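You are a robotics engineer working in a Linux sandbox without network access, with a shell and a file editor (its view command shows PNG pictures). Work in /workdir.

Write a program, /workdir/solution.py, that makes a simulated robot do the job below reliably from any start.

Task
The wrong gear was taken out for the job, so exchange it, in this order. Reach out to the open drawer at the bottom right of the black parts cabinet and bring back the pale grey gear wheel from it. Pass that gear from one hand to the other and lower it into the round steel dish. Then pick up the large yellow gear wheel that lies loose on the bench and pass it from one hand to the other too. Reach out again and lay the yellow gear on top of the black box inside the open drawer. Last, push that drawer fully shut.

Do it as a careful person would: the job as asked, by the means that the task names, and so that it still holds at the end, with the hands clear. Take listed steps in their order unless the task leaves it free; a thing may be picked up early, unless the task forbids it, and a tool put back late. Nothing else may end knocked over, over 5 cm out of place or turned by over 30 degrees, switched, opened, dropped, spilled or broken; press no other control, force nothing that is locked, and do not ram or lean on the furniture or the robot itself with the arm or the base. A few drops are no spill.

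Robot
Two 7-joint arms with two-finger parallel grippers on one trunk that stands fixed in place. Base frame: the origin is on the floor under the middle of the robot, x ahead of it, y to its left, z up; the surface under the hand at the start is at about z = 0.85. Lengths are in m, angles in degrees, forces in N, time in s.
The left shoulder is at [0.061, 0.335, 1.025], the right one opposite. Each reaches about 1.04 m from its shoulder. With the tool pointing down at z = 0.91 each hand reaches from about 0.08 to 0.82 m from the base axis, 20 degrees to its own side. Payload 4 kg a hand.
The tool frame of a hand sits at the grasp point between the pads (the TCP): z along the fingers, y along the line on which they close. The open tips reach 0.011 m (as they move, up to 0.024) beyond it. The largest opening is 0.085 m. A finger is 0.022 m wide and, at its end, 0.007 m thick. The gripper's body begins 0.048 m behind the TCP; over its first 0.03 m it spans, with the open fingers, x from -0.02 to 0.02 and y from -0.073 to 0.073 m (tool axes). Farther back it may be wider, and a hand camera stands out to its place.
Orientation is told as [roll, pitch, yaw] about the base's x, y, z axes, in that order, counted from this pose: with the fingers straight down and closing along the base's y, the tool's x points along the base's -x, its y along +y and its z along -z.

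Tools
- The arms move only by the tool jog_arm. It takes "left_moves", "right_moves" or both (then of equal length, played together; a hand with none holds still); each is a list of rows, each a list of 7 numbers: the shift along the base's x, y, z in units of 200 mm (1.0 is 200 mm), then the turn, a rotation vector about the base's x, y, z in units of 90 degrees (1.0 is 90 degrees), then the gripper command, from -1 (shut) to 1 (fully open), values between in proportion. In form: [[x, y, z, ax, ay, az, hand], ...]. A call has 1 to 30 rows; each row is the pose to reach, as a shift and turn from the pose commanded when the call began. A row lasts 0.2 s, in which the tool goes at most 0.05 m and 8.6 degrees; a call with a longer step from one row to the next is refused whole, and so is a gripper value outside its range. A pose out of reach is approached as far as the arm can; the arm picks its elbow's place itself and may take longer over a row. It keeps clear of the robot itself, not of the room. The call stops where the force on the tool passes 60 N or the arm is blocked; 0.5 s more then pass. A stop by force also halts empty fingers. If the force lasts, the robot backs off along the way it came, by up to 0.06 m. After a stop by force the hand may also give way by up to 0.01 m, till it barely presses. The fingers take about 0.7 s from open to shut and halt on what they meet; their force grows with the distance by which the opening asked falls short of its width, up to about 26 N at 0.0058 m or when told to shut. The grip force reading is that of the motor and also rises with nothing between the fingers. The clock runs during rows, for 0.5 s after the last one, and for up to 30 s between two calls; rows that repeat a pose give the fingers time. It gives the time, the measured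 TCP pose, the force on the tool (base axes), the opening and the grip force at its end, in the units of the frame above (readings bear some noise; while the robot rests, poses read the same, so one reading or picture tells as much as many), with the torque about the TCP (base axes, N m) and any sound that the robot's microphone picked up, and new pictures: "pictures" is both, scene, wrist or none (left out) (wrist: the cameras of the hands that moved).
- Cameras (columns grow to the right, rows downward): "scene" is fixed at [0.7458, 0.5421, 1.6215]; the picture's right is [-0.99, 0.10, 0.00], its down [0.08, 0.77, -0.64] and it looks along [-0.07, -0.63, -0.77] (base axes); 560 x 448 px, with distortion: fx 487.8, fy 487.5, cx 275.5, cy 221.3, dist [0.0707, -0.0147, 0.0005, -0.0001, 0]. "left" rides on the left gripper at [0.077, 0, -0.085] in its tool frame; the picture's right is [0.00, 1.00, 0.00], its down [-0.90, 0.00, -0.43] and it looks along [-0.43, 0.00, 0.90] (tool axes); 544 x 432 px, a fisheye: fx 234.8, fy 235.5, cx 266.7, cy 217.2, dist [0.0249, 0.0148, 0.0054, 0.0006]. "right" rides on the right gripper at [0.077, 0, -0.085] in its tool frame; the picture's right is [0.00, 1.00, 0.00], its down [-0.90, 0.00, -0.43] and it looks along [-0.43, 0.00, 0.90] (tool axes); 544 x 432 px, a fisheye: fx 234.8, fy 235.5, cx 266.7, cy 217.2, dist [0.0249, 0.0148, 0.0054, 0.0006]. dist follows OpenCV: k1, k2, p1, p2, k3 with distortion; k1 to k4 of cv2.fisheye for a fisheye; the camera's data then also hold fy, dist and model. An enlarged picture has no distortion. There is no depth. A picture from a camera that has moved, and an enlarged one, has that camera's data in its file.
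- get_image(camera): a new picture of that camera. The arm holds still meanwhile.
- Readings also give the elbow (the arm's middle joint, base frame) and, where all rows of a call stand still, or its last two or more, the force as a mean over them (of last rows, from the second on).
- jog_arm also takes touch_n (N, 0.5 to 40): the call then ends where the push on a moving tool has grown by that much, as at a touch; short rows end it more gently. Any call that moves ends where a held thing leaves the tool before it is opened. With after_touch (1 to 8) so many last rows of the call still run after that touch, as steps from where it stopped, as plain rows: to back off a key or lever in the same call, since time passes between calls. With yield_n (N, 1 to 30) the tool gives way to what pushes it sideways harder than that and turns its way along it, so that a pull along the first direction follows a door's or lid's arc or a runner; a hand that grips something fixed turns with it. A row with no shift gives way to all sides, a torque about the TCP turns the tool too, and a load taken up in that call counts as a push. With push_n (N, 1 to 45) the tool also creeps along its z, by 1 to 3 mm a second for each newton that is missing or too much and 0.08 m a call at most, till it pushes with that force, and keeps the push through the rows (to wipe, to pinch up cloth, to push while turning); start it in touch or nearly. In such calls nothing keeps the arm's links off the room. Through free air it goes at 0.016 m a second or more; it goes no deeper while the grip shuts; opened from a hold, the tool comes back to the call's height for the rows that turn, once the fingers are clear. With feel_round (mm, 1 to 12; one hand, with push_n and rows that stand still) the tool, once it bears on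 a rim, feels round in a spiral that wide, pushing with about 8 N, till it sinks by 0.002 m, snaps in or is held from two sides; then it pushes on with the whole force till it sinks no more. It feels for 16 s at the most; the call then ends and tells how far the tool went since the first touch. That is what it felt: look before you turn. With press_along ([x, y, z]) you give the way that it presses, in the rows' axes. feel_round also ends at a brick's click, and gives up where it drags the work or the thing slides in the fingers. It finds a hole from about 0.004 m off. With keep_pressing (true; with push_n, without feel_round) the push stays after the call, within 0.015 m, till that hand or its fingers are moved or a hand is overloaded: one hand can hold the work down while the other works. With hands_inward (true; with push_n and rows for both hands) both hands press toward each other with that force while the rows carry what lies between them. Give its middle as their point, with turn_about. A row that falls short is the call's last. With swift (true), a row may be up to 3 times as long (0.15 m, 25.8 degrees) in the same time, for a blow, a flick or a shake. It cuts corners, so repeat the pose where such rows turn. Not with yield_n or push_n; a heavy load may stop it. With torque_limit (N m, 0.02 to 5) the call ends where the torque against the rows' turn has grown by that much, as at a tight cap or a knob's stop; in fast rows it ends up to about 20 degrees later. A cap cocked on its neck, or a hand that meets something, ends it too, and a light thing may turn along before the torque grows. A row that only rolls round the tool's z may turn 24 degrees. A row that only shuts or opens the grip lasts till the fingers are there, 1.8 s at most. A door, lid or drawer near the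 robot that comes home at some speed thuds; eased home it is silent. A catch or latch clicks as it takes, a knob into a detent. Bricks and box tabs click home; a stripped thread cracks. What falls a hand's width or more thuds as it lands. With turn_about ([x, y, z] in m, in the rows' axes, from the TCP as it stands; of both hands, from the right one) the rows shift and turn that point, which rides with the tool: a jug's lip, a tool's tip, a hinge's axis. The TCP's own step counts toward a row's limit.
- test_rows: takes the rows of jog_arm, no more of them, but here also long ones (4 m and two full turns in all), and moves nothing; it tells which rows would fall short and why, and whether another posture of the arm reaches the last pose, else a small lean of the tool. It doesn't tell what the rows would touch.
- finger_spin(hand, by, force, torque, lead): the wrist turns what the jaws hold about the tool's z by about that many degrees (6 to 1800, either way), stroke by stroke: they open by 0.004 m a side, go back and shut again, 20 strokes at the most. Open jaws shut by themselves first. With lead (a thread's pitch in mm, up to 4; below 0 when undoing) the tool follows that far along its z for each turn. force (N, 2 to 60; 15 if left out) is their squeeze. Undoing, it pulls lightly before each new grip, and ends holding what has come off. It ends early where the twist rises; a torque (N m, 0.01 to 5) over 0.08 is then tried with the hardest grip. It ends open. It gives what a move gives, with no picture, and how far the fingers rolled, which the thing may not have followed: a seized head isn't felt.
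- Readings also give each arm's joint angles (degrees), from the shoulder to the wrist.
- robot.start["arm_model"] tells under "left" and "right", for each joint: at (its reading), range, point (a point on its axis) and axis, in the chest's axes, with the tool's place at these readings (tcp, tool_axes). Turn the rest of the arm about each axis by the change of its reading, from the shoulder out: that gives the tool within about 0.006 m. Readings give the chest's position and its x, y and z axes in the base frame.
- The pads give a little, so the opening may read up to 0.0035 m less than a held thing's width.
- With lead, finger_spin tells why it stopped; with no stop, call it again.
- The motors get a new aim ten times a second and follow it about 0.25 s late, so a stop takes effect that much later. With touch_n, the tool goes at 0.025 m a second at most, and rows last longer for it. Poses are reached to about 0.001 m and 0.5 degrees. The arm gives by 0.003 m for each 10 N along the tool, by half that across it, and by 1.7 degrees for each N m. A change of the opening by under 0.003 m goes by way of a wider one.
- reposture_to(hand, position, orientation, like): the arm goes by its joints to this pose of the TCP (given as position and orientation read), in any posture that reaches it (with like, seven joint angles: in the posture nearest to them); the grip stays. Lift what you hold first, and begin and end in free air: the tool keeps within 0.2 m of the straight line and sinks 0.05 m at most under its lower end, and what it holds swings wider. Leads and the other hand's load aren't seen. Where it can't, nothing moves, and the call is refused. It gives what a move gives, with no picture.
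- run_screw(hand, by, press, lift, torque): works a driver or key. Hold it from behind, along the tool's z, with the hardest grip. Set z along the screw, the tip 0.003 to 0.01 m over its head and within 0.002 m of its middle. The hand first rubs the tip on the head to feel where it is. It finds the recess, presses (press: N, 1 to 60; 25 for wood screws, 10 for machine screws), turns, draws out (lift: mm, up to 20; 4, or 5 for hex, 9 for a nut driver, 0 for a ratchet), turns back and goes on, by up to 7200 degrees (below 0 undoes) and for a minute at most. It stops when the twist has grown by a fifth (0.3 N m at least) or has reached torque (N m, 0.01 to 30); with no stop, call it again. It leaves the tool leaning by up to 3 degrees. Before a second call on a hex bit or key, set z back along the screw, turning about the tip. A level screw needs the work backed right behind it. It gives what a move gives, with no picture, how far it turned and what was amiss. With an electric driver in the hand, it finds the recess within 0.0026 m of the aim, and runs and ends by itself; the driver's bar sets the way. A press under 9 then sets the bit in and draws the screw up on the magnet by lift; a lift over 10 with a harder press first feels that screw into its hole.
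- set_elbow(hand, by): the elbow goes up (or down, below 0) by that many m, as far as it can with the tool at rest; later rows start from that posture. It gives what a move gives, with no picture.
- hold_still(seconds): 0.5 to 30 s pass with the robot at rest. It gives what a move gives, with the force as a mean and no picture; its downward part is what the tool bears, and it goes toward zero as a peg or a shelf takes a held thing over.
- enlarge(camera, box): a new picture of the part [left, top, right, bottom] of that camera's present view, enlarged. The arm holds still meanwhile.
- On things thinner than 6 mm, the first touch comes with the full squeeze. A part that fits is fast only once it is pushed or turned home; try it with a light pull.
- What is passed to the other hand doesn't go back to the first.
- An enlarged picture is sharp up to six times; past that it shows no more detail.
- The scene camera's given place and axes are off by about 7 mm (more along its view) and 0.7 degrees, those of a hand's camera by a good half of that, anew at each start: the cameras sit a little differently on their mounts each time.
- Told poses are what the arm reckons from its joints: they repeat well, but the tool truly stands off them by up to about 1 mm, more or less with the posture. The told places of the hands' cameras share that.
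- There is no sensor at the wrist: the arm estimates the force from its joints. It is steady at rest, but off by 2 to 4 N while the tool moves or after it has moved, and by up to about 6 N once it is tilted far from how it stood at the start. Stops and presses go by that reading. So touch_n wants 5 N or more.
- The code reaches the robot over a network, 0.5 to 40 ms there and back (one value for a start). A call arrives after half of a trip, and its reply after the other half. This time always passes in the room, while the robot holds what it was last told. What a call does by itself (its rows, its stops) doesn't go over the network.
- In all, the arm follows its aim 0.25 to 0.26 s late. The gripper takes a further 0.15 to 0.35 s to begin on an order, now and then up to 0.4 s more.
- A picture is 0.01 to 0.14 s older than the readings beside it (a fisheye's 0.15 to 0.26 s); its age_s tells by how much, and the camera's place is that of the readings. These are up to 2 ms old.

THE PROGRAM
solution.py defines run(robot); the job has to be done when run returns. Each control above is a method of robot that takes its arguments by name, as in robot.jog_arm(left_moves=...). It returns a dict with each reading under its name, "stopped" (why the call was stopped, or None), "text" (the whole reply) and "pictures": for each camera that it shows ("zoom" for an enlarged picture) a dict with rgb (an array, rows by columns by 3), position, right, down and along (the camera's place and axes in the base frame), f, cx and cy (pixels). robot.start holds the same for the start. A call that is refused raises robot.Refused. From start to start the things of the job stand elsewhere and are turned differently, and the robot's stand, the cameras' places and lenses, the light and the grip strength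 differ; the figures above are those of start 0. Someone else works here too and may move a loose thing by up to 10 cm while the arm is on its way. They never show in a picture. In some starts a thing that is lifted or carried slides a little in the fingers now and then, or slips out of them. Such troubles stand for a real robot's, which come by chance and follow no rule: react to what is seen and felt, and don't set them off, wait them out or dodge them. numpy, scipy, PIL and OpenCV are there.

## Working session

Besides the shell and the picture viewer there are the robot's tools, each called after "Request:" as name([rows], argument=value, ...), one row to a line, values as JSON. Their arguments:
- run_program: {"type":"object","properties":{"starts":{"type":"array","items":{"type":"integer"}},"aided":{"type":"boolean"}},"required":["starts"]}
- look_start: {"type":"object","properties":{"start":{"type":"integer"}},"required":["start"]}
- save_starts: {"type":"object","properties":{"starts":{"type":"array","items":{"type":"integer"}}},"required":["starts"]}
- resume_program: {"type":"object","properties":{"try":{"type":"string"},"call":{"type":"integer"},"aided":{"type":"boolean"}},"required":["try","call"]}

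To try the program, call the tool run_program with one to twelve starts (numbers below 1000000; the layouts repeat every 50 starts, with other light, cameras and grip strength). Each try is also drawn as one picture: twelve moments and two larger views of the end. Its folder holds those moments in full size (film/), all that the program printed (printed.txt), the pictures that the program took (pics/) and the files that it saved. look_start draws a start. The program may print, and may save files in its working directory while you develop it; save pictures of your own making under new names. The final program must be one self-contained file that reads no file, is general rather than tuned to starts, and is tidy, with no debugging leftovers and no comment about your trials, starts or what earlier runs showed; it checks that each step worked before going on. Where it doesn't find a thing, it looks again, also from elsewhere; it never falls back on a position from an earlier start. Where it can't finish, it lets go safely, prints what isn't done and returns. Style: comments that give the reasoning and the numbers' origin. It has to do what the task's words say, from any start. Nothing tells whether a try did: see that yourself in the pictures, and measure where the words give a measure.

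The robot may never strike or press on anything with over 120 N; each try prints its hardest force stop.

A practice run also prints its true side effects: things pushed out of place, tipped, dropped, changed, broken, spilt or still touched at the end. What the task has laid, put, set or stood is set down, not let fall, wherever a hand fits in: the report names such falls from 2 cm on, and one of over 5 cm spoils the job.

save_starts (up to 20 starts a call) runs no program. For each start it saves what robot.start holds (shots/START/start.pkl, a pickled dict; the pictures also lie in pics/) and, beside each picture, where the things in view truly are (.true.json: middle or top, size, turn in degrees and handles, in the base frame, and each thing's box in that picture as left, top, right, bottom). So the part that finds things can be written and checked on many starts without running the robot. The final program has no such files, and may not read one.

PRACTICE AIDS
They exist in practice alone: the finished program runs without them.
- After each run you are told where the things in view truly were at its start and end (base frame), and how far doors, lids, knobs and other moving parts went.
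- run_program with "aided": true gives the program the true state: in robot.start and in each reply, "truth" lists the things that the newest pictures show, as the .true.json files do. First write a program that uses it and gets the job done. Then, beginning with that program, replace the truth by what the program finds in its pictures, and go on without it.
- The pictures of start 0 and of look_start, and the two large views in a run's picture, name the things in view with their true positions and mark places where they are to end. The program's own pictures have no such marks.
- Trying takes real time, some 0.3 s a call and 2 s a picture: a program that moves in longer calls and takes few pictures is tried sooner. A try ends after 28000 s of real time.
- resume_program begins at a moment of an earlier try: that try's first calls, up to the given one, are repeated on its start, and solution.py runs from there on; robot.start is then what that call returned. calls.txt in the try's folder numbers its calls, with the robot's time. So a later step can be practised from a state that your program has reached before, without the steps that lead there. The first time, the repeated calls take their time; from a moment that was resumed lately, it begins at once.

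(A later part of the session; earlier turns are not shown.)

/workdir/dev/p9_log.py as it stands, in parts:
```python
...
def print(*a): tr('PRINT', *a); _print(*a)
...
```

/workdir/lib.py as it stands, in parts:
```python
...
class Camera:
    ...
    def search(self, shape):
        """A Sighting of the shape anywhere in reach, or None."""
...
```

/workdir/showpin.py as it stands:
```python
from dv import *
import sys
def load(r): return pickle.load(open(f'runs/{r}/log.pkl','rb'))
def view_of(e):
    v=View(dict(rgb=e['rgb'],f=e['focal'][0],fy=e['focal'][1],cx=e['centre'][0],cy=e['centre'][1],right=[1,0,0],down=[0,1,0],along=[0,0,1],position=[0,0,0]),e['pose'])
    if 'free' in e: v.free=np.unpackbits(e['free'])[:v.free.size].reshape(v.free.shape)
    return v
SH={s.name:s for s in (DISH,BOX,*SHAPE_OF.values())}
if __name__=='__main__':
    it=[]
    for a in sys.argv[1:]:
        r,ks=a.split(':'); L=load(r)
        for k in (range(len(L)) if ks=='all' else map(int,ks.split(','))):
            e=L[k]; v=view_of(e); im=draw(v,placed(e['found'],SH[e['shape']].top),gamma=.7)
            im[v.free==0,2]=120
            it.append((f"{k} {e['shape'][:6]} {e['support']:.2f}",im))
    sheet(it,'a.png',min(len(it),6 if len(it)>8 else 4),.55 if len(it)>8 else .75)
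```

Request:
run_program(starts=[70,71,72,73,74,75,76,77,78,79,56,60], aided=true)

```text
start 70: the program ran to its end; ended at 324 s after 184 calls; force stops 0; side effects: none; picture: runs/022_start70/film.png
truly, at the start (base frame, m): large gear wheel middle [0.823, -0.031, 0.903], turned -90.0 degrees; parts dish middle [0.705, 0.311, 0.867], turned 120.0 degrees; large gear wheel middle [0.628, -0.251, 0.855], turned 139.0 degrees; project box middle [0.827, -0.029, 0.886], turned -90.0 degrees; bottom-row far-right drawer middle [0.853, -0.029, 0.889], slid to 0.115 (shut 0.0, open 0.118); sweep button middle [0.537, 0.508, 0.883], slid to -0.0 (shut 0.0, open 0.003); battery pack middle [0.591, 0.512, 0.896], turned -90.0 degrees; servo tester switch middle [0.537, 0.544, 0.882], turned to -12.0 degrees (shut -12.0, open 12.0); servo tester middle [0.565, 0.55, 0.884], turned -90.0 degrees
truly, at the end (base frame, m): large gear wheel middle [0.706, 0.311, 0.859], turned -180.0 degrees; parts dish middle [0.705, 0.311, 0.867], turned 120.0 degrees; large gear wheel middle [0.943, -0.031, 0.903], turned -128.0 degrees; project box middle [0.941, -0.03, 0.886], turned -90.0 degrees; bottom-row far-right drawer middle [0.968, -0.029, 0.889], slid to -0.0 (shut 0.0, open 0.118); servo tester switch middle [0.537, 0.544, 0.882], turned to -12.0 degrees (shut -12.0, open 12.0); servo angle dial middle [0.541, 0.588, 0.889], turned to -0.0 degrees (shut -90.0, open 90.0); sweep button middle [0.537, 0.508, 0.883], slid to -0.0 (shut 0.0, open 0.003); servo tester middle [0.565, 0.55, 0.884], turned -90.0 degrees; servo horn middle [0.599, 0.578, 0.921], turned to -0.0 degrees (shut -92.0, open 92.0); battery pack middle [0.591, 0.512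, 0.896], turned -90.0 degrees; jumper wire middle [0.528, 0.752, 0.852], turned -55.0 degrees; practice board middle [0.57, 0.69, 0.858], turned -86.0 degrees; flux brush middle [0.538, 0.825, 0.866], turned -32.0 degrees; jumper wire middle [0.569, 0.779, 0.852], turned -15.0 degrees
truly, parts that move: bottom-row far-right drawer slides from 0 (shut) to 118 (open) mm: 115 at the start, -0 to 115 on the way, -0 at the end; sweep button slides from 0 (shut) to 3 (open) mm: -0 at the start, -0 to -0 on the way, -0 at the end; servo tester switch turns from -12 (shut) to 12 (open) degrees: -12 at the start, -12 to -12 on the way, -12 at the end; servo horn turns from -92 (shut) to 92 (open) degrees: -0 at the start, -0 to -0 on the way, -0 at the end; servo angle dial turns from -90 (shut) to 90 (open) degrees: -0 at the start, -0 to -0 on the way, -0 at the end; fourth-lowest-row far-right drawer slides from 0 (shut) to 118 (open) mm: 0 at the start, 0 to 0 on the way, 0 at the end; fifth-lowest-row far-right drawer slides from 0 (shut) to 118 (open) mm: 4 at the start, 4 to 4 on the way, 4 at the end; third-lowest-row far-right drawer slides from 0 (shut) to 118 (open) mm: 0 at the start, 0 to 0 on the way, 0 at the end
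The gears are exchanged and the drawer is shut.

start 71: the program ran to its end; ended at 322 s after 183 calls; force stops 0; side effects: none; picture: runs/022_start71/film.png
truly, at the start (base frame, m): large gear wheel middle [0.773, -0.031, 0.903], turned -90.0 degrees; parts dish middle [0.354, 0.156, 0.867], turned -96.0 degrees; large gear wheel middle [0.489, -0.145, 0.855], turned -91.0 degrees; project box middle [0.777, -0.029, 0.886], turned -90.0 degrees; bottom-row far-right drawer middle [0.803, -0.029, 0.889], slid to 0.115 (shut 0.0, open 0.118); sweep button middle [0.487, 0.508, 0.883], slid to -0.0 (shut 0.0, open 0.003); battery pack middle [0.541, 0.512, 0.896], turned -90.0 degrees; servo tester switch middle [0.487, 0.544, 0.882], turned to -12.0 degrees (shut -12.0, open 12.0); servo tester middle [0.515, 0.55, 0.884], turned -90.0 degrees; servo horn middle [0.549, 0.578, 0.921], turned to -0.0 degrees (shut -92.0, open 92.0)
truly, at the end (base frame, m): large gear wheel middle [0.355, 0.155, 0.859], turned 0.0 degrees; parts dish middle [0.354, 0.156, 0.867], turned -96.0 degrees; large gear wheel middle [0.898, -0.029, 0.903], turned -1.0 degrees; project box middle [0.891, -0.029, 0.886], turned -90.0 degrees; bottom-row far-right drawer middle [0.918, -0.029, 0.889], slid to -0.0 (shut 0.0, open 0.118); servo tester switch middle [0.487, 0.544, 0.882], turned to -12.0 degrees (shut -12.0, open 12.0); servo angle dial middle [0.491, 0.588, 0.889], turned to -0.0 degrees (shut -90.0, open 90.0); sweep button middle [0.487, 0.508, 0.883], slid to -0.0 (shut 0.0, open 0.003); servo tester middle [0.515, 0.55, 0.884], turned -90.0 degrees; servo horn middle [0.549, 0.578, 0.921], turned to -0.0 degrees (shut -92.0, open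 92.0); battery pack middle [0.541, 0.512, 0.896], turned -90.0 degrees; practice board middle [0.52, 0.69, 0.858], turned -86.0 degrees; jumper wire middle [0.479, 0.751, 0.852], turned -55.0 degrees; flux brush middle [0.488, 0.825, 0.866], turned -32.0 degrees; jumper wire middle [0.52, 0.779, 0.852], turned -15.0 degrees; three-way terminal block middle [0.578, 0.715, 0.857], turned -62.0 degrees
truly, parts that move: bottom-row far-right drawer slides from 0 (shut) to 118 (open) mm: 115 at the start, -0 to 115.2 on the way, -0 at the end; sweep button slides from 0 (shut) to 3 (open) mm: -0 at the start, -0 to -0 on the way, -0 at the end; servo tester switch turns from -12 (shut) to 12 (open) degrees: -12 at the start, -12 to -12 on the way, -12 at the end; servo horn turns from -92 (shut) to 92 (open) degrees: -0 at the start, -0 to -0 on the way, -0 at the end; servo angle dial turns from -90 (shut) to 90 (open) degrees: -0 at the start, -0 to -0 on the way, -0 at the end; fifth-lowest-row far-right drawer slides from 0 (shut) to 118 (open) mm: 4 at the start, 4 to 4 on the way, 4 at the end; fourth-lowest-row far-right drawer slides from 0 (shut) to 118 (open) mm: 0 at the start, 0 to 0 on the way, 0 at the end; motors drawer slides from 0 (shut) to 118 (open) mm: 0 at the start, 0 to 0 on the way, 0 at the end
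The gears are exchanged and the drawer is shut.

start 72: the program ran to its end; ended at 323 s after 184 calls; force stops 0; side effects: none; picture: runs/022_start72/film.png
truly, at the start (base frame, m): large gear wheel middle [0.773, -0.031, 0.903], turned -90.0 degrees; parts dish middle [0.641, 0.227, 0.867], turned -68.0 degrees; large gear wheel middle [0.577, -0.19, 0.855], turned -84.0 degrees; project box middle [0.777, -0.029, 0.886], turned -90.0 degrees; bottom-row far-right drawer middle [0.803, -0.029, 0.889], slid to 0.115 (shut 0.0, open 0.118); sweep button middle [0.487, 0.508, 0.883], slid to -0.0 (shut 0.0, open 0.003); battery pack middle [0.541, 0.512, 0.896], turned -90.0 degrees; servo tester switch middle [0.487, 0.544, 0.882], turned to -12.0 degrees (shut -12.0, open 12.0)
truly, at the end (base frame, m): large gear wheel middle [0.643, 0.227, 0.859], turned 0.0 degrees; parts dish middle [0.641, 0.227, 0.867], turned -68.0 degrees; large gear wheel middle [0.892, -0.03, 0.903], turned 8.0 degrees; project box middle [0.891, -0.029, 0.886], turned -90.0 degrees; bottom-row far-right drawer middle [0.918, -0.029, 0.889], slid to 0.0 (shut 0.0, open 0.118); servo tester switch middle [0.487, 0.544, 0.882], turned to -12.0 degrees (shut -12.0, open 12.0); servo angle dial middle [0.491, 0.588, 0.889], turned to -0.0 degrees (shut -90.0, open 90.0); sweep button middle [0.487, 0.508, 0.883], slid to -0.0 (shut 0.0, open 0.003); servo tester middle [0.515, 0.55, 0.884], turned -90.0 degrees; servo horn middle [0.549, 0.578, 0.921], turned to -0.0 degrees (shut -92.0, open 92.0); battery pack middle [0.541, 0.512, 0.896], turned -90.0 degrees; practice board middle [0.52, 0.69, 0.858], turned -86.0 degrees; jumper wire middle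 [0.479, 0.751, 0.852], turned -55.0 degrees; flux brush middle [0.488, 0.825, 0.866], turned -32.0 degrees; jumper wire middle [0.52, 0.779, 0.852], turned -15.0 degrees; three-way terminal block middle [0.578, 0.715, 0.857], turned -62.0 degrees
truly, parts that move: bottom-row far-right drawer slides from 0 (shut) to 118 (open) mm: 115 at the start, -0 to 115.8 on the way, 0 at the end; sweep button slides from 0 (shut) to 3 (open) mm: -0 at the start, -0 to -0 on the way, -0 at the end; servo tester switch turns from -12 (shut) to 12 (open) degrees: -12 at the start, -12 to -12 on the way, -12 at the end; servo horn turns from -92 (shut) to 92 (open) degrees: -0 at the start, -0 to -0 on the way, -0 at the end; servo angle dial turns from -90 (shut) to 90 (open) degrees: -0 at the start, -0 to -0 on the way, -0 at the end; fifth-lowest-row far-right drawer slides from 0 (shut) to 118 (open) mm: 4 at the start, 4 to 4 on the way, 4 at the end; fifth-lowest-row fourth-from-left drawer slides from 0 (shut) to 118 (open) mm: 0 at the start, 0 to 0 on the way, 0 at the end; fourth-lowest-row fourth-from-left drawer slides from 0 (shut) to 118 (open) mm: 0 at the start, 0 to 0 on the way, 0 at the end
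The gears are exchanged and the drawer is shut.

start 73: the program ran to its end; ended at 320 s after 189 calls; force stops 0; side effects: none; picture: runs/022_start73/film.png
truly, at the start (base frame, m): large gear wheel middle [0.773, -0.031, 0.903], turned -90.0 degrees; parts dish middle [0.325, 0.253, 0.867], turned 101.0 degrees; large gear wheel middle [0.669, -0.215, 0.855], turned -178.0 degrees; project box middle [0.777, -0.029, 0.886], turned -90.0 degrees; bottom-row far-right drawer middle [0.803, -0.029, 0.889], slid to 0.115 (shut 0.0, open 0.118); sweep button middle [0.487, 0.508, 0.883], slid to -0.0 (shut 0.0, open 0.003); battery pack middle [0.541, 0.512, 0.896], turned -90.0 degrees; servo tester switch middle [0.487, 0.544, 0.882], turned to -12.0 degrees (shut -12.0, open 12.0); servo tester middle [0.515, 0.55, 0.884], turned -90.0 degrees; servo horn middle [0.549, 0.578, 0.921], turned to -0.0 degrees (shut -92.0, open 92.0)
truly, at the end (base frame, m): large gear wheel middle [0.326, 0.253, 0.859], turned 0.0 degrees; parts dish middle [0.325, 0.253, 0.867], turned 101.0 degrees; large gear wheel middle [0.894, -0.029, 0.903], turned -86.0 degrees; project box middle [0.891, -0.029, 0.886], turned -90.0 degrees; bottom-row far-right drawer middle [0.918, -0.029, 0.889], slid to -0.0 (shut 0.0, open 0.118); servo tester switch middle [0.487, 0.544, 0.882], turned to -12.0 degrees (shut -12.0, open 12.0); servo angle dial middle [0.491, 0.588, 0.889], turned to -0.0 degrees (shut -90.0, open 90.0); sweep button middle [0.487, 0.508, 0.883], slid to -0.0 (shut 0.0, open 0.003); servo tester middle [0.515, 0.55, 0.884], turned -90.0 degrees; servo horn middle [0.549, 0.578, 0.921], turned to -0.0 degrees (shut -92.0, open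 92.0); battery pack middle [0.541, 0.512, 0.896], turned -90.0 degrees; practice board middle [0.52, 0.69, 0.858], turned -86.0 degrees; jumper wire middle [0.479, 0.751, 0.852], turned -55.0 degrees; flux brush middle [0.488, 0.825, 0.866], turned -32.0 degrees; jumper wire middle [0.52, 0.779, 0.852], turned -15.0 degrees; three-way terminal block middle [0.578, 0.715, 0.857], turned -62.0 degrees
truly, parts that move: bottom-row far-right drawer slides from 0 (shut) to 118 (open) mm: 115 at the start, -0 to 115 on the way, -0 at the end; sweep button slides from 0 (shut) to 3 (open) mm: -0 at the start, -0 to -0 on the way, -0 at the end; servo tester switch turns from -12 (shut) to 12 (open) degrees: -12 at the start, -12 to -12 on the way, -12 at the end; servo horn turns from -92 (shut) to 92 (open) degrees: -0 at the start, -0 to -0 on the way, -0 at the end; servo angle dial turns from -90 (shut) to 90 (open) degrees: -0 at the start, -0 to -0 on the way, -0 at the end; fifth-lowest-row far-right drawer slides from 0 (shut) to 118 (open) mm: 4 at the start, 4 to 4 on the way, 4 at the end; fourth-lowest-row far-right drawer slides from 0 (shut) to 118 (open) mm: 0 at the start, 0 to 0 on the way, 0 at the end; motors drawer slides from 0 (shut) to 118 (open) mm: 0 at the start, 0 to 0 on the way, 0 at the end
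The gears are exchanged and the drawer is shut.

start 74: the program ran to its end; ended at 318 s after 181 calls; force stops 0; side effects: none; picture: runs/022_start74/film.png
truly, at the start (base frame, m): large gear wheel middle [0.873, -0.031, 0.903], turned -90.0 degrees; parts dish middle [0.693, 0.316, 0.867], turned -36.0 degrees; large gear wheel middle [0.591, -0.305, 0.855], turned 131.0 degrees; project box middle [0.877, -0.029, 0.886], turned -90.0 degrees; bottom-row far-right drawer middle [0.903, -0.029, 0.889], slid to 0.115 (shut 0.0, open 0.118); sweep button middle [0.587, 0.508, 0.883], slid to -0.0 (shut 0.0, open 0.003)
truly, at the end (base frame, m): large gear wheel middle [0.695, 0.317, 0.859], turned -165.0 degrees; parts dish middle [0.693, 0.316, 0.867], turned -36.0 degrees; large gear wheel middle [0.991, -0.027, 0.903], turned -140.0 degrees; project box middle [0.991, -0.029, 0.886], turned -90.0 degrees; bottom-row far-right drawer middle [1.019, -0.029, 0.889], slid to 0.0 (shut 0.0, open 0.118); servo tester switch middle [0.587, 0.544, 0.882], turned to -12.0 degrees (shut -12.0, open 12.0); servo angle dial middle [0.591, 0.588, 0.889], turned to -0.0 degrees (shut -90.0, open 90.0); sweep button middle [0.587, 0.508, 0.883], slid to -0.0 (shut 0.0, open 0.003); servo tester middle [0.615, 0.55, 0.884], turned -90.0 degrees; servo horn middle [0.649, 0.578, 0.921], turned to -0.0 degrees (shut -92.0, open 92.0); battery pack middle [0.641, 0.512, 0.896], turned -90.0 degrees; jumper wire middle [0.579, 0.751, 0.852], turned -55.0 degrees; practice board middle [0.62, 0.69, 0.858], turned -86.0 degrees
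truly, parts that move: bottom-row far-right drawer slides from 0 (shut) to 118 (open) mm: 115 at the start, -0 to 115 on the way, 0 at the end; sweep button slides from 0 (shut) to 3 (open) mm: -0 at the start, -0 to -0 on the way, -0 at the end; servo tester switch turns from -12 (shut) to 12 (open) degrees: -12 at the start, -12 to -12 on the way, -12 at the end; servo angle dial turns from -90 (shut) to 90 (open) degrees: -0 at the start, -0 to -0 on the way, -0 at the end; servo horn turns from -92 (shut) to 92 (open) degrees: -0 at the start, -0 to -0 on the way, -0 at the end; fourth-lowest-row far-right drawer slides from 0 (shut) to 118 (open) mm: 0 at the start, 0 to 0 on the way, 0 at the end; fifth-lowest-row far-right drawer slides from 0 (shut) to 118 (open) mm: 4 at the start, 4 to 4 on the way, 4 at the end; third-lowest-row far-right drawer slides from 0 (shut) to 118 (open) mm: 0 at the start, 0 to 0 on the way, 0 at the end
The gears are exchanged and the drawer is shut.

start 75: the program ran to its end; ended at 343 s after 213 calls; force stops 0; side effects: none; picture: runs/022_start75/film.png
truly, at the start (base frame, m): large gear wheel middle [0.823, 0.119, 0.903], turned -90.0 degrees; parts dish middle [0.548, 0.264, 0.867], turned -7.0 degrees; large gear wheel middle [0.574, -0.195, 0.855], turned 133.0 degrees; project box middle [0.827, 0.121, 0.886], turned -90.0 degrees; bottom-row far-right drawer middle [0.853, 0.121, 0.889], slid to 0.115 (shut 0.0, open 0.118); sweep button middle [0.537, 0.658, 0.883], slid to -0.0 (shut 0.0, open 0.003)
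truly, at the end (base frame, m): large gear wheel middle [0.548, 0.265, 0.859], turned 15.0 degrees; parts dish middle [0.548, 0.264, 0.867], turned -7.0 degrees; large gear wheel middle [0.943, 0.121, 0.903], turned -146.0 degrees; project box middle [0.942, 0.121, 0.886], turned -90.0 degrees; bottom-row far-right drawer middle [0.969, 0.121, 0.889], slid to 0.0 (shut 0.0, open 0.118); sweep button middle [0.537, 0.658, 0.883], slid to -0.0 (shut 0.0, open 0.003); servo tester switch middle [0.537, 0.694, 0.882], turned to -12.0 degrees (shut -12.0, open 12.0); servo angle dial middle [0.541, 0.738, 0.889], turned to -0.0 degrees (shut -90.0, open 90.0); battery pack middle [0.591, 0.662, 0.896], turned -90.0 degrees; servo tester middle [0.565, 0.7, 0.884], turned -90.0 degrees; servo horn middle [0.599, 0.728, 0.921], turned to -0.0 degrees (shut -92.0, open 92.0)
truly, parts that move: bottom-row far-right drawer slides from 0 (shut) to 118 (open) mm: 115 at the start, -0 to 115 on the way, 0 at the end; sweep button slides from 0 (shut) to 3 (open) mm: -0 at the start, -0 to -0 on the way, -0 at the end; servo tester switch turns from -12 (shut) to 12 (open) degrees: -12 at the start, -12 to -12 on the way, -12 at the end; servo angle dial turns from -90 (shut) to 90 (open) degrees: -0 at the start, -0 to -0 on the way, -0 at the end; servo horn turns from -92 (shut) to 92 (open) degrees: -0 at the start, -0 to -0 on the way, -0 at the end; fifth-lowest-row far-right drawer slides from 0 (shut) to 118 (open) mm: 4 at the start, 4 to 4 on the way, 4 at the end; fourth-lowest-row far-right drawer slides from 0 (shut) to 118 (open) mm: 0 at the start, 0 to 0 on the way, 0 at the end; motors drawer slides from 0 (shut) to 118 (open) mm: 0 at the start, 0 to 0 on the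 way, 0 at the end
The gears are exchanged and the drawer is shut.

start 76: the program ran to its end; ended at 351 s after 197 calls; force stops 0; side effects: none; picture: runs/022_start76/film.png
truly, at the start (base frame, m): large gear wheel middle [0.773, -0.031, 0.903], turned -90.0 degrees; parts dish middle [0.442, 0.129, 0.867], turned 50.0 degrees; large gear wheel middle [0.556, -0.271, 0.855], turned -65.0 degrees; project box middle [0.777, -0.029, 0.886], turned -90.0 degrees; bottom-row far-right drawer middle [0.803, -0.029, 0.889], slid to 0.115 (shut 0.0, open 0.118)
truly, at the end (base frame, m): large gear wheel middle [0.444, 0.128, 0.859], turned 0.0 degrees; parts dish middle [0.442, 0.128, 0.867], turned 50.0 degrees; large gear wheel middle [0.898, -0.029, 0.903], turned 24.0 degrees; project box middle [0.892, -0.029, 0.886], turned -90.0 degrees; bottom-row far-right drawer middle [0.919, -0.029, 0.889], slid to 0.0 (shut 0.0, open 0.118); servo tester switch middle [0.487, 0.544, 0.882], turned to -12.0 degrees (shut -12.0, open 12.0); servo angle dial middle [0.491, 0.588, 0.889], turned to -0.0 degrees (shut -90.0, open 90.0); sweep button middle [0.487, 0.508, 0.883], slid to -0.0 (shut 0.0, open 0.003); servo tester middle [0.515, 0.55, 0.884], turned -90.0 degrees; servo horn middle [0.549, 0.578, 0.921], turned to -0.0 degrees (shut -92.0, open 92.0); battery pack middle [0.541, 0.512, 0.896], turned -90.0 degrees; practice board middle [0.52, 0.69, 0.858], turned -86.0 degrees; jumper wire middle [0.478, 0.752, 0.852], turned -55.0 degrees; flux brush middle [0.488, 0.825, 0.866], turned -32.0 degrees; jumper wire middle [0.519, 0.779, 0.852], turned -15.0 degrees; three-way terminal block middle [0.578, 0.715, 0.857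], turned -62.0 degrees
truly, parts that move: bottom-row far-right drawer slides from 0 (shut) to 118 (open) mm: 115 at the start, 0 to 115 on the way, 0 at the end; sweep button slides from 0 (shut) to 3 (open) mm: -0 at the start, -0 to -0 on the way, -0 at the end; servo tester switch turns from -12 (shut) to 12 (open) degrees: -12 at the start, -12 to -12 on the way, -12 at the end; servo horn turns from -92 (shut) to 92 (open) degrees: -0 at the start, -0 to -0 on the way, -0 at the end; servo angle dial turns from -90 (shut) to 90 (open) degrees: -0 at the start, -0 to -0 on the way, -0 at the end; fifth-lowest-row far-right drawer slides from 0 (shut) to 118 (open) mm: 4 at the start, 4 to 4 on the way, 4 at the end; fourth-lowest-row far-right drawer slides from 0 (shut) to 118 (open) mm: 0 at the start, 0 to 0 on the way, 0 at the end; motors drawer slides from 0 (shut) to 118 (open) mm: 0 at the start, 0 to 0 on the way, 0 at the end
Looking again: the yellow gear has moved.
The gears are exchanged and the drawer is shut.

start 77: the program ran to its end; ended at 396 s after 246 calls; force stops 0; side effects: none; picture: runs/022_start77/film.png
truly, at the start (base frame, m): large gear wheel middle [0.823, 0.119, 0.903], turned -90.0 degrees; parts dish middle [0.419, 0.151, 0.867], turned -169.0 degrees; large gear wheel middle [0.706, -0.093, 0.855], turned -107.0 degrees; project box middle [0.827, 0.121, 0.886], turned -90.0 degrees; bottom-row far-right drawer middle [0.853, 0.121, 0.889], slid to 0.115 (shut 0.0, open 0.118)
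truly, at the end (base frame, m): large gear wheel middle [0.421, 0.151, 0.859], turned 169.0 degrees; parts dish middle [0.419, 0.151, 0.867], turned -169.0 degrees; large gear wheel middle [0.944, 0.12, 0.903], turned -15.0 degrees; project box middle [0.941, 0.121, 0.886], turned -90.0 degrees; bottom-row far-right drawer middle [0.968, 0.121, 0.889], slid to -0.0 (shut 0.0, open 0.118); sweep button middle [0.537, 0.658, 0.883], slid to -0.0 (shut 0.0, open 0.003); servo tester switch middle [0.537, 0.694, 0.882], turned to -12.0 degrees (shut -12.0, open 12.0); servo angle dial middle [0.541, 0.738, 0.889], turned to -0.0 degrees (shut -90.0, open 90.0); battery pack middle [0.591, 0.662, 0.896], turned -90.0 degrees; servo tester middle [0.565, 0.7, 0.884], turned -90.0 degrees; servo horn middle [0.599, 0.728, 0.921], turned to -0.0 degrees (shut -92.0, open 92.0)
truly, parts that move: bottom-row far-right drawer slides from 0 (shut) to 118 (open) mm: 115 at the start, -0 to 115 on the way, -0 at the end; sweep button slides from 0 (shut) to 3 (open) mm: -0 at the start, -0 to -0 on the way, -0 at the end; servo tester switch turns from -12 (shut) to 12 (open) degrees: -12 at the start, -12 to -12 on the way, -12 at the end; servo angle dial turns from -90 (shut) to 90 (open) degrees: -0 at the start, -0 to -0 on the way, -0 at the end; servo horn turns from -92 (shut) to 92 (open) degrees: -0 at the start, -0 to -0 on the way, -0 at the end; fifth-lowest-row far-right drawer slides from 0 (shut) to 118 (open) mm: 4 at the start, 4 to 4 on the way, 4 at the end; fourth-lowest-row far-right drawer slides from 0 (shut) to 118 (open) mm: 0 at the start, 0 to 0 on the way, 0 at the end; motors drawer slides from 0 (shut) to 118 (open) mm: 0 at the start, 0 to 0 on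 the way, 0 at the end
Looking again: the grey gear slipped from the left hand.
The gears are exchanged and the drawer is shut.

start 78: the program ran to its end; ended at 372 s after 234 calls; force stops 0; side effects: none; picture: runs/022_start78/film.png
truly, at the start (base frame, m): large gear wheel middle [0.773, 0.019, 0.903], turned -90.0 degrees; parts dish middle [0.643, 0.229, 0.867], turned -23.0 degrees; large gear wheel middle [0.537, -0.064, 0.855], turned 149.0 degrees; project box middle [0.777, 0.021, 0.886], turned -90.0 degrees; bottom-row far-right drawer middle [0.803, 0.021, 0.889], slid to 0.115 (shut 0.0, open 0.118)
truly, at the end (base frame, m): large gear wheel middle [0.644, 0.229, 0.859], turned 0.0 degrees; parts dish middle [0.643, 0.229, 0.867], turned -23.0 degrees; large gear wheel middle [0.894, 0.022, 0.903], turned -120.0 degrees; project box middle [0.891, 0.021, 0.886], turned -90.0 degrees; bottom-row far-right drawer middle [0.919, 0.021, 0.889], slid to 0.0 (shut 0.0, open 0.118); sweep button middle [0.487, 0.558, 0.883], slid to -0.0 (shut 0.0, open 0.003); servo tester switch middle [0.487, 0.594, 0.882], turned to -12.0 degrees (shut -12.0, open 12.0); servo angle dial middle [0.491, 0.638, 0.889], turned to -0.0 degrees (shut -90.0, open 90.0); servo tester middle [0.515, 0.6, 0.884], turned -90.0 degrees; battery pack middle [0.541, 0.562, 0.896], turned -90.0 degrees; servo horn middle [0.549, 0.628, 0.921], turned to -0.0 degrees (shut -92.0, open 92.0); practice board middle [0.52, 0.74, 0.858], turned -86.0 degrees; jumper wire middle [0.479, 0.801, 0.852], turned -55.0 degrees; jumper wire middle [0.52, 0.829, 0.852], turned -15.0 degrees; three-way terminal block middle [0.578, 0.765, 0.857], turned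 -62.0 degrees; flux brush middle [0.488, 0.875, 0.866], turned -32.0 degrees
truly, parts that move: bottom-row far-right drawer slides from 0 (shut) to 118 (open) mm: 115 at the start, -0 to 115 on the way, 0 at the end; sweep button slides from 0 (shut) to 3 (open) mm: -0 at the start, -0 to -0 on the way, -0 at the end; servo tester switch turns from -12 (shut) to 12 (open) degrees: -12 at the start, -12 to -12 on the way, -12 at the end; servo horn turns from -92 (shut) to 92 (open) degrees: -0 at the start, -0 to -0 on the way, -0 at the end; servo angle dial turns from -90 (shut) to 90 (open) degrees: -0 at the start, -0 to -0 on the way, -0 at the end; fifth-lowest-row fourth-from-left drawer slides from 0 (shut) to 118 (open) mm: 0 at the start, 0 to 0 on the way, 0 at the end; fifth-lowest-row fifth-from-left drawer slides from 0 (shut) to 118 (open) mm: 0 at the start, 0 to 0 on the way, 0 at the end; fourth-lowest-row fourth-from-left drawer slides from 0 (shut) to 118 (open) mm: 0 at the start, 0 to 0 on the way, 0 at the end
The gears are exchanged and the drawer is shut.

start 79: the program ran to its end; ended at 325 s after 185 calls; force stops 0; side effects: none; picture: runs/022_start79/film.png
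truly, at the start (base frame, m): large gear wheel middle [0.823, -0.181, 0.903], turned -90.0 degrees; parts dish middle [0.55, 0.222, 0.867], turned 178.0 degrees; large gear wheel middle [0.681, -0.242, 0.855], turned 174.0 degrees; project box middle [0.827, -0.179, 0.886], turned -90.0 degrees; bottom-row far-right drawer middle [0.853, -0.179, 0.889], slid to 0.115 (shut 0.0, open 0.118); sweep button middle [0.537, 0.358, 0.883], slid to -0.0 (shut 0.0, open 0.003); battery pack middle [0.591, 0.362, 0.896], turned -90.0 degrees; servo tester switch middle [0.537, 0.394, 0.882], turned to -12.0 degrees (shut -12.0, open 12.0); servo horn middle [0.599, 0.428, 0.921], turned to -0.0 degrees (shut -92.0, open 92.0); servo tester middle [0.565, 0.4, 0.884], turned -90.0 degrees; servo angle dial middle [0.541, 0.438, 0.889], turned to -0.0 degrees (shut -90.0, open 90.0)
truly, at the end (base frame, m): large gear wheel middle [0.552, 0.221, 0.859], turned 0.0 degrees; parts dish middle [0.55, 0.222, 0.867], turned 178.0 degrees; large gear wheel middle [0.942, -0.18, 0.903], turned 97.0 degrees; project box middle [0.941, -0.179, 0.886], turned -90.0 degrees; bottom-row far-right drawer middle [0.969, -0.179, 0.889], slid to 0.0 (shut 0.0, open 0.118); jumper wire middle [0.529, 0.601, 0.852], turned -55.0 degrees; servo angle dial middle [0.541, 0.438, 0.889], turned to -0.0 degrees (shut -90.0, open 90.0); flux brush middle [0.538, 0.675, 0.866], turned -32.0 degrees; alcohol dispenser dish middle [0.55, 0.75, 0.95], slid to -0.0 (shut 0.0, open 0.007); servo tester switch middle [0.537, 0.394, 0.882], turned to -12.0 degrees (shut -12.0, open 12.0); practice board middle [0.57, 0.54, 0.858], turned -86.0 degrees; jumper wire middle [0.57, 0.629, 0.852], turned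 -15.0 degrees; sweep button middle [0.537, 0.358, 0.883], slid to -0.0 (shut 0.0, open 0.003); alcohol dispenser middle [0.55, 0.75, 0.894], turned -90.0 degrees; servo horn middle [0.599, 0.428, 0.921], turned to -0.0 degrees (shut -92.0, open 92.0); servo tester middle [0.565, 0.4, 0.884], turned -90.0 degrees
truly, parts that move: bottom-row far-right drawer slides from 0 (shut) to 118 (open) mm: 115 at the start, -0 to 115 on the way, 0 at the end; sweep button slides from 0 (shut) to 3 (open) mm: -0 at the start, -0 to -0 on the way, -0 at the end; servo tester switch turns from -12 (shut) to 12 (open) degrees: -12 at the start, -12 to -12 on the way, -12 at the end; servo horn turns from -92 (shut) to 92 (open) degrees: -0 at the start, -0 to -0 on the way, -0 at the end; servo angle dial turns from -90 (shut) to 90 (open) degrees: -0 at the start, -0 to -0 on the way, -0 at the end; alcohol dispenser dish slides from 0 (shut) to 7 (open) mm: -0 at the start, -0 to -0 on the way, -0 at the end; fourth-lowest-row far-right drawer slides from 0 (shut) to 118 (open) mm: 0 at the start, 0 to 0 on the way, 0 at the end; fifth-lowest-row far-right drawer slides from 0 (shut) to 118 (open) mm: 4 at the start, 4 to 4 on the way, 4 at the end
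The gears are exchanged and the drawer is shut.

start 56: the program ran to its end; ended at 394 s after 234 calls; force stops 0; side effects: none; picture: runs/022_start56/film.png
truly, at the start (base frame, m): large gear wheel middle [0.773, -0.231, 0.903], turned -90.0 degrees; parts dish middle [0.49, 0.17, 0.867], turned -68.0 degrees; large gear wheel middle [0.506, -0.349, 0.855], turned -14.0 degrees; project box middle [0.777, -0.229, 0.886], turned -90.0 degrees; bottom-row far-right drawer middle [0.803, -0.229, 0.889], slid to 0.115 (shut 0.0, open 0.118); sweep button middle [0.487, 0.308, 0.883], slid to -0.0 (shut 0.0, open 0.003); battery pack middle [0.541, 0.312, 0.896], turned -90.0 degrees; servo tester switch middle [0.487, 0.344, 0.882], turned to -12.0 degrees (shut -12.0, open 12.0); servo horn middle [0.549, 0.378, 0.921], turned to -0.0 degrees (shut -92.0, open 92.0); servo tester middle [0.515, 0.35, 0.884], turned -90.0 degrees; servo angle dial middle [0.491, 0.388, 0.889], turned to -0.0 degrees (shut -90.0, open 90.0); jumper wire middle [0.456, 0.428, 0.852], turned 50.0 degrees
truly, at the end (base frame, m): large gear wheel middle [0.491, 0.169, 0.859], turned 9.0 degrees; parts dish middle [0.49, 0.17, 0.867], turned -68.0 degrees; large gear wheel middle [0.89, -0.23, 0.903], turned -80.0 degrees; project box middle [0.891, -0.229, 0.886], turned -90.0 degrees; bottom-row far-right drawer middle [0.918, -0.229, 0.889], slid to -0.0 (shut 0.0, open 0.118); jumper wire middle [0.479, 0.551, 0.852], turned -55.0 degrees; flux brush middle [0.488, 0.625, 0.866], turned -32.0 degrees; jumper wire middle [0.456, 0.428, 0.852], turned 50.0 degrees; alcohol dispenser middle [0.5, 0.7, 0.894], turned -90.0 degrees; jumper wire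 middle [0.52, 0.579, 0.852], turned -15.0 degrees; practice board middle [0.52, 0.49, 0.858], turned -86.0 degrees; servo angle dial middle [0.491, 0.388, 0.889], turned to -0.0 degrees (shut -90.0, open 90.0); servo tester switch middle [0.487, 0.344, 0.882], turned to -12.0 degrees (shut -12.0, open 12.0); servo horn middle [0.549, 0.378, 0.921], turned to -0.0 degrees (shut -92.0, open 92.0); three-way terminal block middle [0.578, 0.515, 0.857], turned -62.0 degrees; servo tester middle [0.515, 0.35, 0.884], turned -90.0 degrees
truly, parts that move: bottom-row far-right drawer slides from 0 (shut) to 118 (open) mm: 115 at the start, -0 to 115 on the way, -0 at the end; sweep button slides from 0 (shut) to 3 (open) mm: -0 at the start, -0 to -0 on the way, -0 at the end; servo tester switch turns from -12 (shut) to 12 (open) degrees: -12 at the start, -12 to -12 on the way, -12 at the end; servo horn turns from -92 (shut) to 92 (open) degrees: -0 at the start, -0 to -0 on the way, -0 at the end; servo angle dial turns from -90 (shut) to 90 (open) degrees: -0 at the start, -0 to -0 on the way, -0 at the end; fifth-lowest-row far-left drawer slides from 0 (shut) to 118 (open) mm: 0 at the start, 0 to 0 on the way, 0 at the end; fourth-lowest-row far-right drawer slides from 0 (shut) to 118 (open) mm: 0 at the start, 0 to 0 on the way, 0 at the end; third-lowest-row far-right drawer slides from 0 (shut) to 118 (open) mm: 0 at the start, 0 to 0 on the way, 0 at the end
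Looking again: the yellow gear slipped from the right hand.
Looking again: the yellow gear slipped from the right hand.
The gears are exchanged and the drawer is shut.

start 60: the program ran to its end; ended at 325 s after 186 calls; force stops 0; side effects: none; picture: runs/022_start60/film.png
truly, at the start (base frame, m): large gear wheel middle [0.823, -0.081, 0.903], turned -90.0 degrees; parts dish middle [0.523, 0.249, 0.867], turned 157.0 degrees; large gear wheel middle [0.703, -0.146, 0.855], turned 86.0 degrees; project box middle [0.827, -0.079, 0.886], turned -90.0 degrees; bottom-row far-right drawer middle [0.853, -0.079, 0.889], slid to 0.115 (shut 0.0, open 0.118); sweep button middle [0.537, 0.458, 0.883], slid to -0.0 (shut 0.0, open 0.003); battery pack middle [0.591, 0.462, 0.896], turned -90.0 degrees; servo tester switch middle [0.537, 0.494, 0.882], turned to -12.0 degrees (shut -12.0, open 12.0); servo tester middle [0.565, 0.5, 0.884], turned -90.0 degrees; servo horn middle [0.599, 0.528, 0.921], turned to -0.0 degrees (shut -92.0, open 92.0); servo angle dial middle [0.541, 0.538, 0.889], turned to -0.0 degrees (shut -90.0, open 90.0)
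truly, at the end (base frame, m): large gear wheel middle [0.525, 0.249, 0.859], turned 0.0 degrees; parts dish middle [0.523, 0.249, 0.867], turned 157.0 degrees; large gear wheel middle [0.945, -0.076, 0.903], turned 175.0 degrees; project box middle [0.941, -0.079, 0.886], turned -90.0 degrees; bottom-row far-right drawer middle [0.968, -0.079, 0.889], slid to -0.0 (shut 0.0, open 0.118); servo angle dial middle [0.541, 0.538, 0.889], turned to -0.0 degrees (shut -90.0, open 90.0); servo tester switch middle [0.537, 0.494, 0.882], turned to -12.0 degrees (shut -12.0, open 12.0); sweep button middle [0.537, 0.458, 0.883], slid to -0.0 (shut 0.0, open 0.003); servo tester middle [0.565, 0.5, 0.884], turned -90.0 degrees; jumper wire middle [0.529, 0.701, 0.852], turned -55.0 degrees; servo horn middle [0.599, 0.528, 0.921], turned to -0.0 degrees (shut -92.0, open 92.0); practice board middle [0.57, 0.64, 0.858], turned -86.0 degrees; battery pack middle [0.591, 0.462, 0.896], turned -90.0 degrees; flux brush middle [0.538, 0.775, 0.866], turned -32.0 degrees; jumper wire middle [0.57, 0.729, 0.852], turned -15.0 degrees; alcohol dispenser dish middle [0.55, 0.85, 0.95], slid to -0.0 (shut 0.0, open 0.007)
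truly, parts that move: bottom-row far-right drawer slides from 0 (shut) to 118 (open) mm: 115 at the start, -0 to 115 on the way, -0 at the end; sweep button slides from 0 (shut) to 3 (open) mm: -0 at the start, -0 to -0 on the way, -0 at the end; servo tester switch turns from -12 (shut) to 12 (open) degrees: -12 at the start, -12 to -12 on the way, -12 at the end; servo horn turns from -92 (shut) to 92 (open) degrees: -0 at the start, -0 to -0 on the way, -0 at the end; servo angle dial turns from -90 (shut) to 90 (open) degrees: -0 at the start, -0 to -0 on the way, -0 at the end; alcohol dispenser dish slides from 0 (shut) to 7 (open) mm: -0 at the start, -0 to -0 on the way, -0 at the end; fourth-lowest-row far-right drawer slides from 0 (shut) to 118 (open) mm: 0 at the start, 0 to 0 on the way, 0 at the end; fifth-lowest-row far-right drawer slides from 0 (shut) to 118 (open) mm: 4 at the start, 4 to 4 on the way, 4 at the end
The gears are exchanged and the drawer is shut.
```

```bash
cd /workdir && python3 - <<'E'
import re,glob,numpy as np
acc={}
for f in sorted(glob.glob('runs/022*/trace.txt')+glob.glob('runs/018*/trace.txt')):
    L=open(f).read().split('\n')
    for a,b in zip(L,L[1:]):
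        m=re.search(r'pin\d+ (\w+ \w+) (-?[\d.]+) hub (-?[\d.]+)',a)
        if m:
            k=re.search(r' (inspect|grip) (\w+) (\S+)',b)
            if k: acc.setdefault((m[1],k[1],'scene' if k[2]=='scene' else 'hand','None' if k[3] in('None','UNSEEN') else 'ok'),[]).append(float(m[2]))
for k,v in sorted(acc.items()):
    v=np.sort(v); print(k,len(v),v[:5] if k[3]=='ok' else v[-5:])
E
grep -h "calibrate" runs/022*/trace.txt | grep -c True;  grep -h "calibrate" runs/022*/trace.txt | grep -c False; grep -h "UNSEEN\|REFUSED\|sound" runs/022*/trace.txt | cut -c1-160 | head -20
```

```text
('black box', 'inspect', 'hand', 'ok') 66 [0.54 0.6  0.63 0.63 0.65]
('black box', 'inspect', 'scene', 'None') 3 [0.18 0.71 0.87]
('black box', 'inspect', 'scene', 'ok') 22 [0.54 0.61 0.72 0.73 0.73]
('grey gear', 'grip', 'hand', 'ok') 110 [0.56 0.57 0.59 0.61 0.63]
('grey gear', 'inspect', 'hand', 'None') 135 [0.25 0.26 0.26 0.27 0.28]
('grey gear', 'inspect', 'hand', 'ok') 83 [0.63 0.69 0.69 0.69 0.69]
('grey gear', 'inspect', 'scene', 'None') 70 [0.19 0.19 0.22 0.23 0.23]
('grey gear', 'inspect', 'scene', 'ok') 46 [0.64 0.64 0.64 0.64 0.64]
('steel dish', 'inspect', 'hand', 'None') 11 [0.28 0.31 0.31 0.37 0.49]
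('steel dish', 'inspect', 'hand', 'ok') 43 [0.79 0.82 0.82 0.83 0.84]
('steel dish', 'inspect', 'scene', 'None') 6 [0.25 0.29 0.83 0.92 0.93]
('steel dish', 'inspect', 'scene', 'ok') 23 [0.82 0.84 0.86 0.88 0.9 ]
('yellow gear', 'grip', 'hand', 'ok') 109 [0.51 0.52 0.53 0.53 0.53]
('yellow gear', 'inspect', 'hand', 'None') 2 [0.01 0.02]
('yellow gear', 'inspect', 'hand', 'ok') 71 [0.74 0.77 0.77 0.78 0.79]
('yellow gear', 'inspect', 'scene', 'ok') 26 [0.52 0.54 0.57 0.58 0.59]
24
0
```

```bash
cd /workdir && grep -A1 "black box 0\.[56]\|black box 0\.[01234]" runs/022*/trace.txt | sed 's/np\.//g; s/float64//' | cut -c6-150; grep -A1 "steel dish 0\.[0-4]" runs/022*/trace.txt | sed 's/np\.//g; s/float64//' | cut -c6-150; grep -h -B1 "inspect scene None" runs/022*/trace.txt | grep "dish\|box"
```

```text
022_start60/trace.txt:  61.6 #25   pin2 black box 0.61 hub 0.00 z 0.8820 ([0.827, -0.079, 0.886], 0)
022_start60/trace.txt-  61.6 #25  inspect scene ([0.8305, -0.0901, 0.898], (0.1), 0) err [3.5, -11.1]

022_start70/trace.txt:  56.1 #22   pin1 black box 0.54 hub 0.00 z 0.8871 ([0.827, -0.029, 0.886], 0)
022_start70/trace.txt-  56.1 #22  inspect right ([0.8227, -0.0307, 0.898], (-0.2), 0) err [-4.3, -1.7]

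022_start71/trace.txt:  53.3 #22   pin1 black box 0.69 hub 0.00 z 0.8870 ([0.777, -0.029, 0.886], 0)
022_start71/trace.txt-  53.3 #22  inspect right ([0.7746, -0.0306, 0.898], (0.2), 0) err [-2.4, -1.6]

022_start72/trace.txt:  54.4 #22   pin1 black box 0.67 hub 0.00 z 0.8881 ([0.777, -0.029, 0.886], 0)
022_start72/trace.txt-  54.4 #22  inspect right ([0.7795, -0.0311, 0.898], (-0.1), 0) err [2.5, -2.1]

022_start73/trace.txt:  57.0 #26   pin3 black box 0.69 hub 0.00 z 0.8879 ([0.777, -0.029, 0.886], 0)
022_start73/trace.txt-  57.0 #26  inspect right ([0.7779, -0.0325, 0.898], (-0.4), 0) err [0.9, -3.5]

022_start74/trace.txt:  56.7 #24   pin2 black box 0.63 hub 0.00 z 0.8880 ([0.877, -0.029, 0.886], 0)
022_start74/trace.txt-  56.7 #24  inspect right ([0.8719, -0.0251, 0.898], (0.3), 0) err [-5.1, 3.9]

022_start76/trace.txt:  56.1 #22   pin1 black box 0.65 hub 0.00 z 0.8916 ([0.777, -0.029, 0.886], 0)
022_start76/trace.txt-  56.1 #22  inspect right ([0.7814, -0.0279, 0.898], (-0.2), 0) err [4.4, 1.1]

022_start78/trace.txt:  58.5 #24   pin2 black box 0.60 hub 0.00 z 0.8902 ([0.777, 0.021, 0.886], 0)
022_start78/trace.txt-  58.5 #24  inspect right ([0.7791, 0.0572, 0.898], (0.2), 0) err [2.1, 36.2]

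022_start78/trace.txt: 125.8 #85   pin24 black box 0.63 hub 0.00 z 0.8939 ([0.777, 0.021, 0.886], 0)
022_start78/trace.txt- 125.8 #85  inspect right ([0.7769, 0.0274, 0.898], (0.1), 0) err [-0.1, 6.4]
022_start78/trace.txt:  65.5 #32   pin6 steel dish 0.29 hub 0.00 z 0.8527 ([0.643, 0.229, 0.867], 0)
022_start78/trace.txt-  65.5 #32  inspect scene None err None
022_start78/trace.txt:  65.5 #33   pin7 steel dish 0.24 hub 0.00 z 0.8857 ([0.643, 0.229, 0.867], 0)
022_start78/trace.txt-  65.5 #33  inspect scene None err None

022_start78/trace.txt:  65.5 #35   pin9 steel dish 0.25 hub 0.00 z 0.8760 ([0.643, 0.229, 0.867], 0)
022_start78/trace.txt-  65.5 #35  inspect scene None err None

022_start78/trace.txt:  76.2 #41   pin10 steel dish 0.31 hub 0.00 z 0.8762 ([0.643, 0.229, 0.867], 0)
022_start78/trace.txt-  76.2 #41  inspect right None err None
022_start78/trace.txt:  77.4 #43   pin11 steel dish 0.28 hub 0.00 z 0.8860 ([0.643, 0.229, 0.867], 0)
022_start78/trace.txt-  77.4 #43  inspect right None err None
022_start78/trace.txt:  78.6 #45   pin12 steel dish 0.37 hub 0.00 z 0.8765 ([0.643, 0.229, 0.867], 0)
022_start78/trace.txt-  78.6 #45  inspect right None err None

022_start78/trace.txt:  81.0 #49   pin13 steel dish 0.21 hub 0.00 z 0.8871 ([0.643, 0.229, 0.867], 0)
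022_start78/trace.txt-  81.0 #49  inspect right None err None
022_start78/trace.txt:  82.2 #51   pin14 steel dish 0.24 hub 0.00 z 0.8769 ([0.643, 0.229, 0.867], 0)
022_start78/trace.txt-  82.2 #51  inspect right None err None

022_start78/trace.txt:  87.5 #56   pin15 steel dish 0.31 hub 0.00 z 0.8742 ([0.643, 0.229, 0.867], 0)
022_start78/trace.txt-  87.5 #56  inspect right None err None
022_start78/trace.txt:  88.7 #58   pin16 steel dish 0.49 hub 0.00 z 0.8788 ([0.643, 0.229, 0.867], 0)
022_start78/trace.txt-  88.7 #58  inspect right None err None
022_start78/trace.txt:  90.0 #60   pin17 steel dish 0.25 hub 0.00 z 0.8886 ([0.643, 0.229, 0.867], 0)
022_start78/trace.txt-  90.0 #60  inspect right None err None
022_start78/trace.txt:  91.2 #62   pin18 steel dish 0.21 hub 0.00 z 0.8831 ([0.643, 0.229, 0.867], 0)
022_start78/trace.txt-  91.2 #62  inspect right None err None
022_start78/trace.txt:  92.4 #64   pin19 steel dish 0.23 hub 0.00 z 0.8800 ([0.643, 0.229, 0.867], 0)
022_start78/trace.txt-  92.4 #64  inspect right None err None
022_start78/trace.txt:  93.7 #66   pin20 steel dish 0.22 hub 0.00 z 0.8766 ([0.643, 0.229, 0.867], 0)
022_start78/trace.txt-  93.7 #66  inspect right None err None
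  63.2 #25   pin2 black box 0.71 hub 0.00 z 0.9304 ([0.777, -0.029, 0.886], 0)
  65.5 #30   pin4 steel dish 0.83 hub 0.00 z 0.9303 ([0.643, 0.229, 0.867], 0)
  65.5 #31   pin5 steel dish 0.92 hub 0.00 z 0.9226 ([0.643, 0.229, 0.867], 0)
  65.5 #32   pin6 steel dish 0.29 hub 0.00 z 0.8527 ([0.643, 0.229, 0.867], 0)
  65.5 #33   pin7 steel dish 0.24 hub 0.00 z 0.8857 ([0.643, 0.229, 0.867], 0)
  65.5 #34   pin8 steel dish 0.93 hub 0.00 z 0.9224 ([0.643, 0.229, 0.867], 0)
  65.5 #35   pin9 steel dish 0.25 hub 0.00 z 0.8760 ([0.643, 0.229, 0.867], 0)
  63.4 #25   pin2 black box 0.87 hub 0.00 z 0.8630 ([0.827, -0.179, 0.886], 0)
```

```bash
cd /workdir && grep -n "black box" -A1 runs/022_start78/trace.txt | sed 's/np\.//g; s/float64//' | cut -c1-130 | grep -v "^--"; python3 showpin.py 022_start78:2,3,24 022_start70:1 022_start74:2 022_start60:2 022_start76:1 022_start72:1
```

```text
8:  58.5 #24   pin2 black box 0.60 hub 0.00 z 0.8902 ([0.777, 0.021, 0.886], 0)
9-  58.5 #24  inspect right ([0.7791, 0.0572, 0.898], (0.2), 0) err [2.1, 36.2]
10:  65.5 #27   pin3 black box 0.75 hub 0.00 z 0.8856 ([0.777, 0.021, 0.886], 0)
11-  65.5 #27  inspect scene ([0.7706, 0.0044, 0.898], (0.1), 0) err [-6.4, -16.6]
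63: 125.8 #85   pin24 black box 0.63 hub 0.00 z 0.8939 ([0.777, 0.021, 0.886], 0)
64- 125.8 #85  inspect right ([0.7769, 0.0274, 0.898], (0.1), 0) err [-0.1, 6.4]
123: 304.1 #195   pin41 black box 0.96 hub 0.00 z 0.8957 ([0.777, 0.021, 0.886], 0)
124- 304.1 #195  inspect left ([0.7776, 0.0215, 0.898], (-0.1), 0) err [0.6, 0.5]
127: 308.4 #199   pin43 black box 0.95 hub 0.00 z 0.8955 ([0.777, 0.021, 0.886], 0)
128- 308.4 #199  inspect left ([0.7778, 0.0215, 0.898], (-0.1), 0) err [0.8, 0.5]
```

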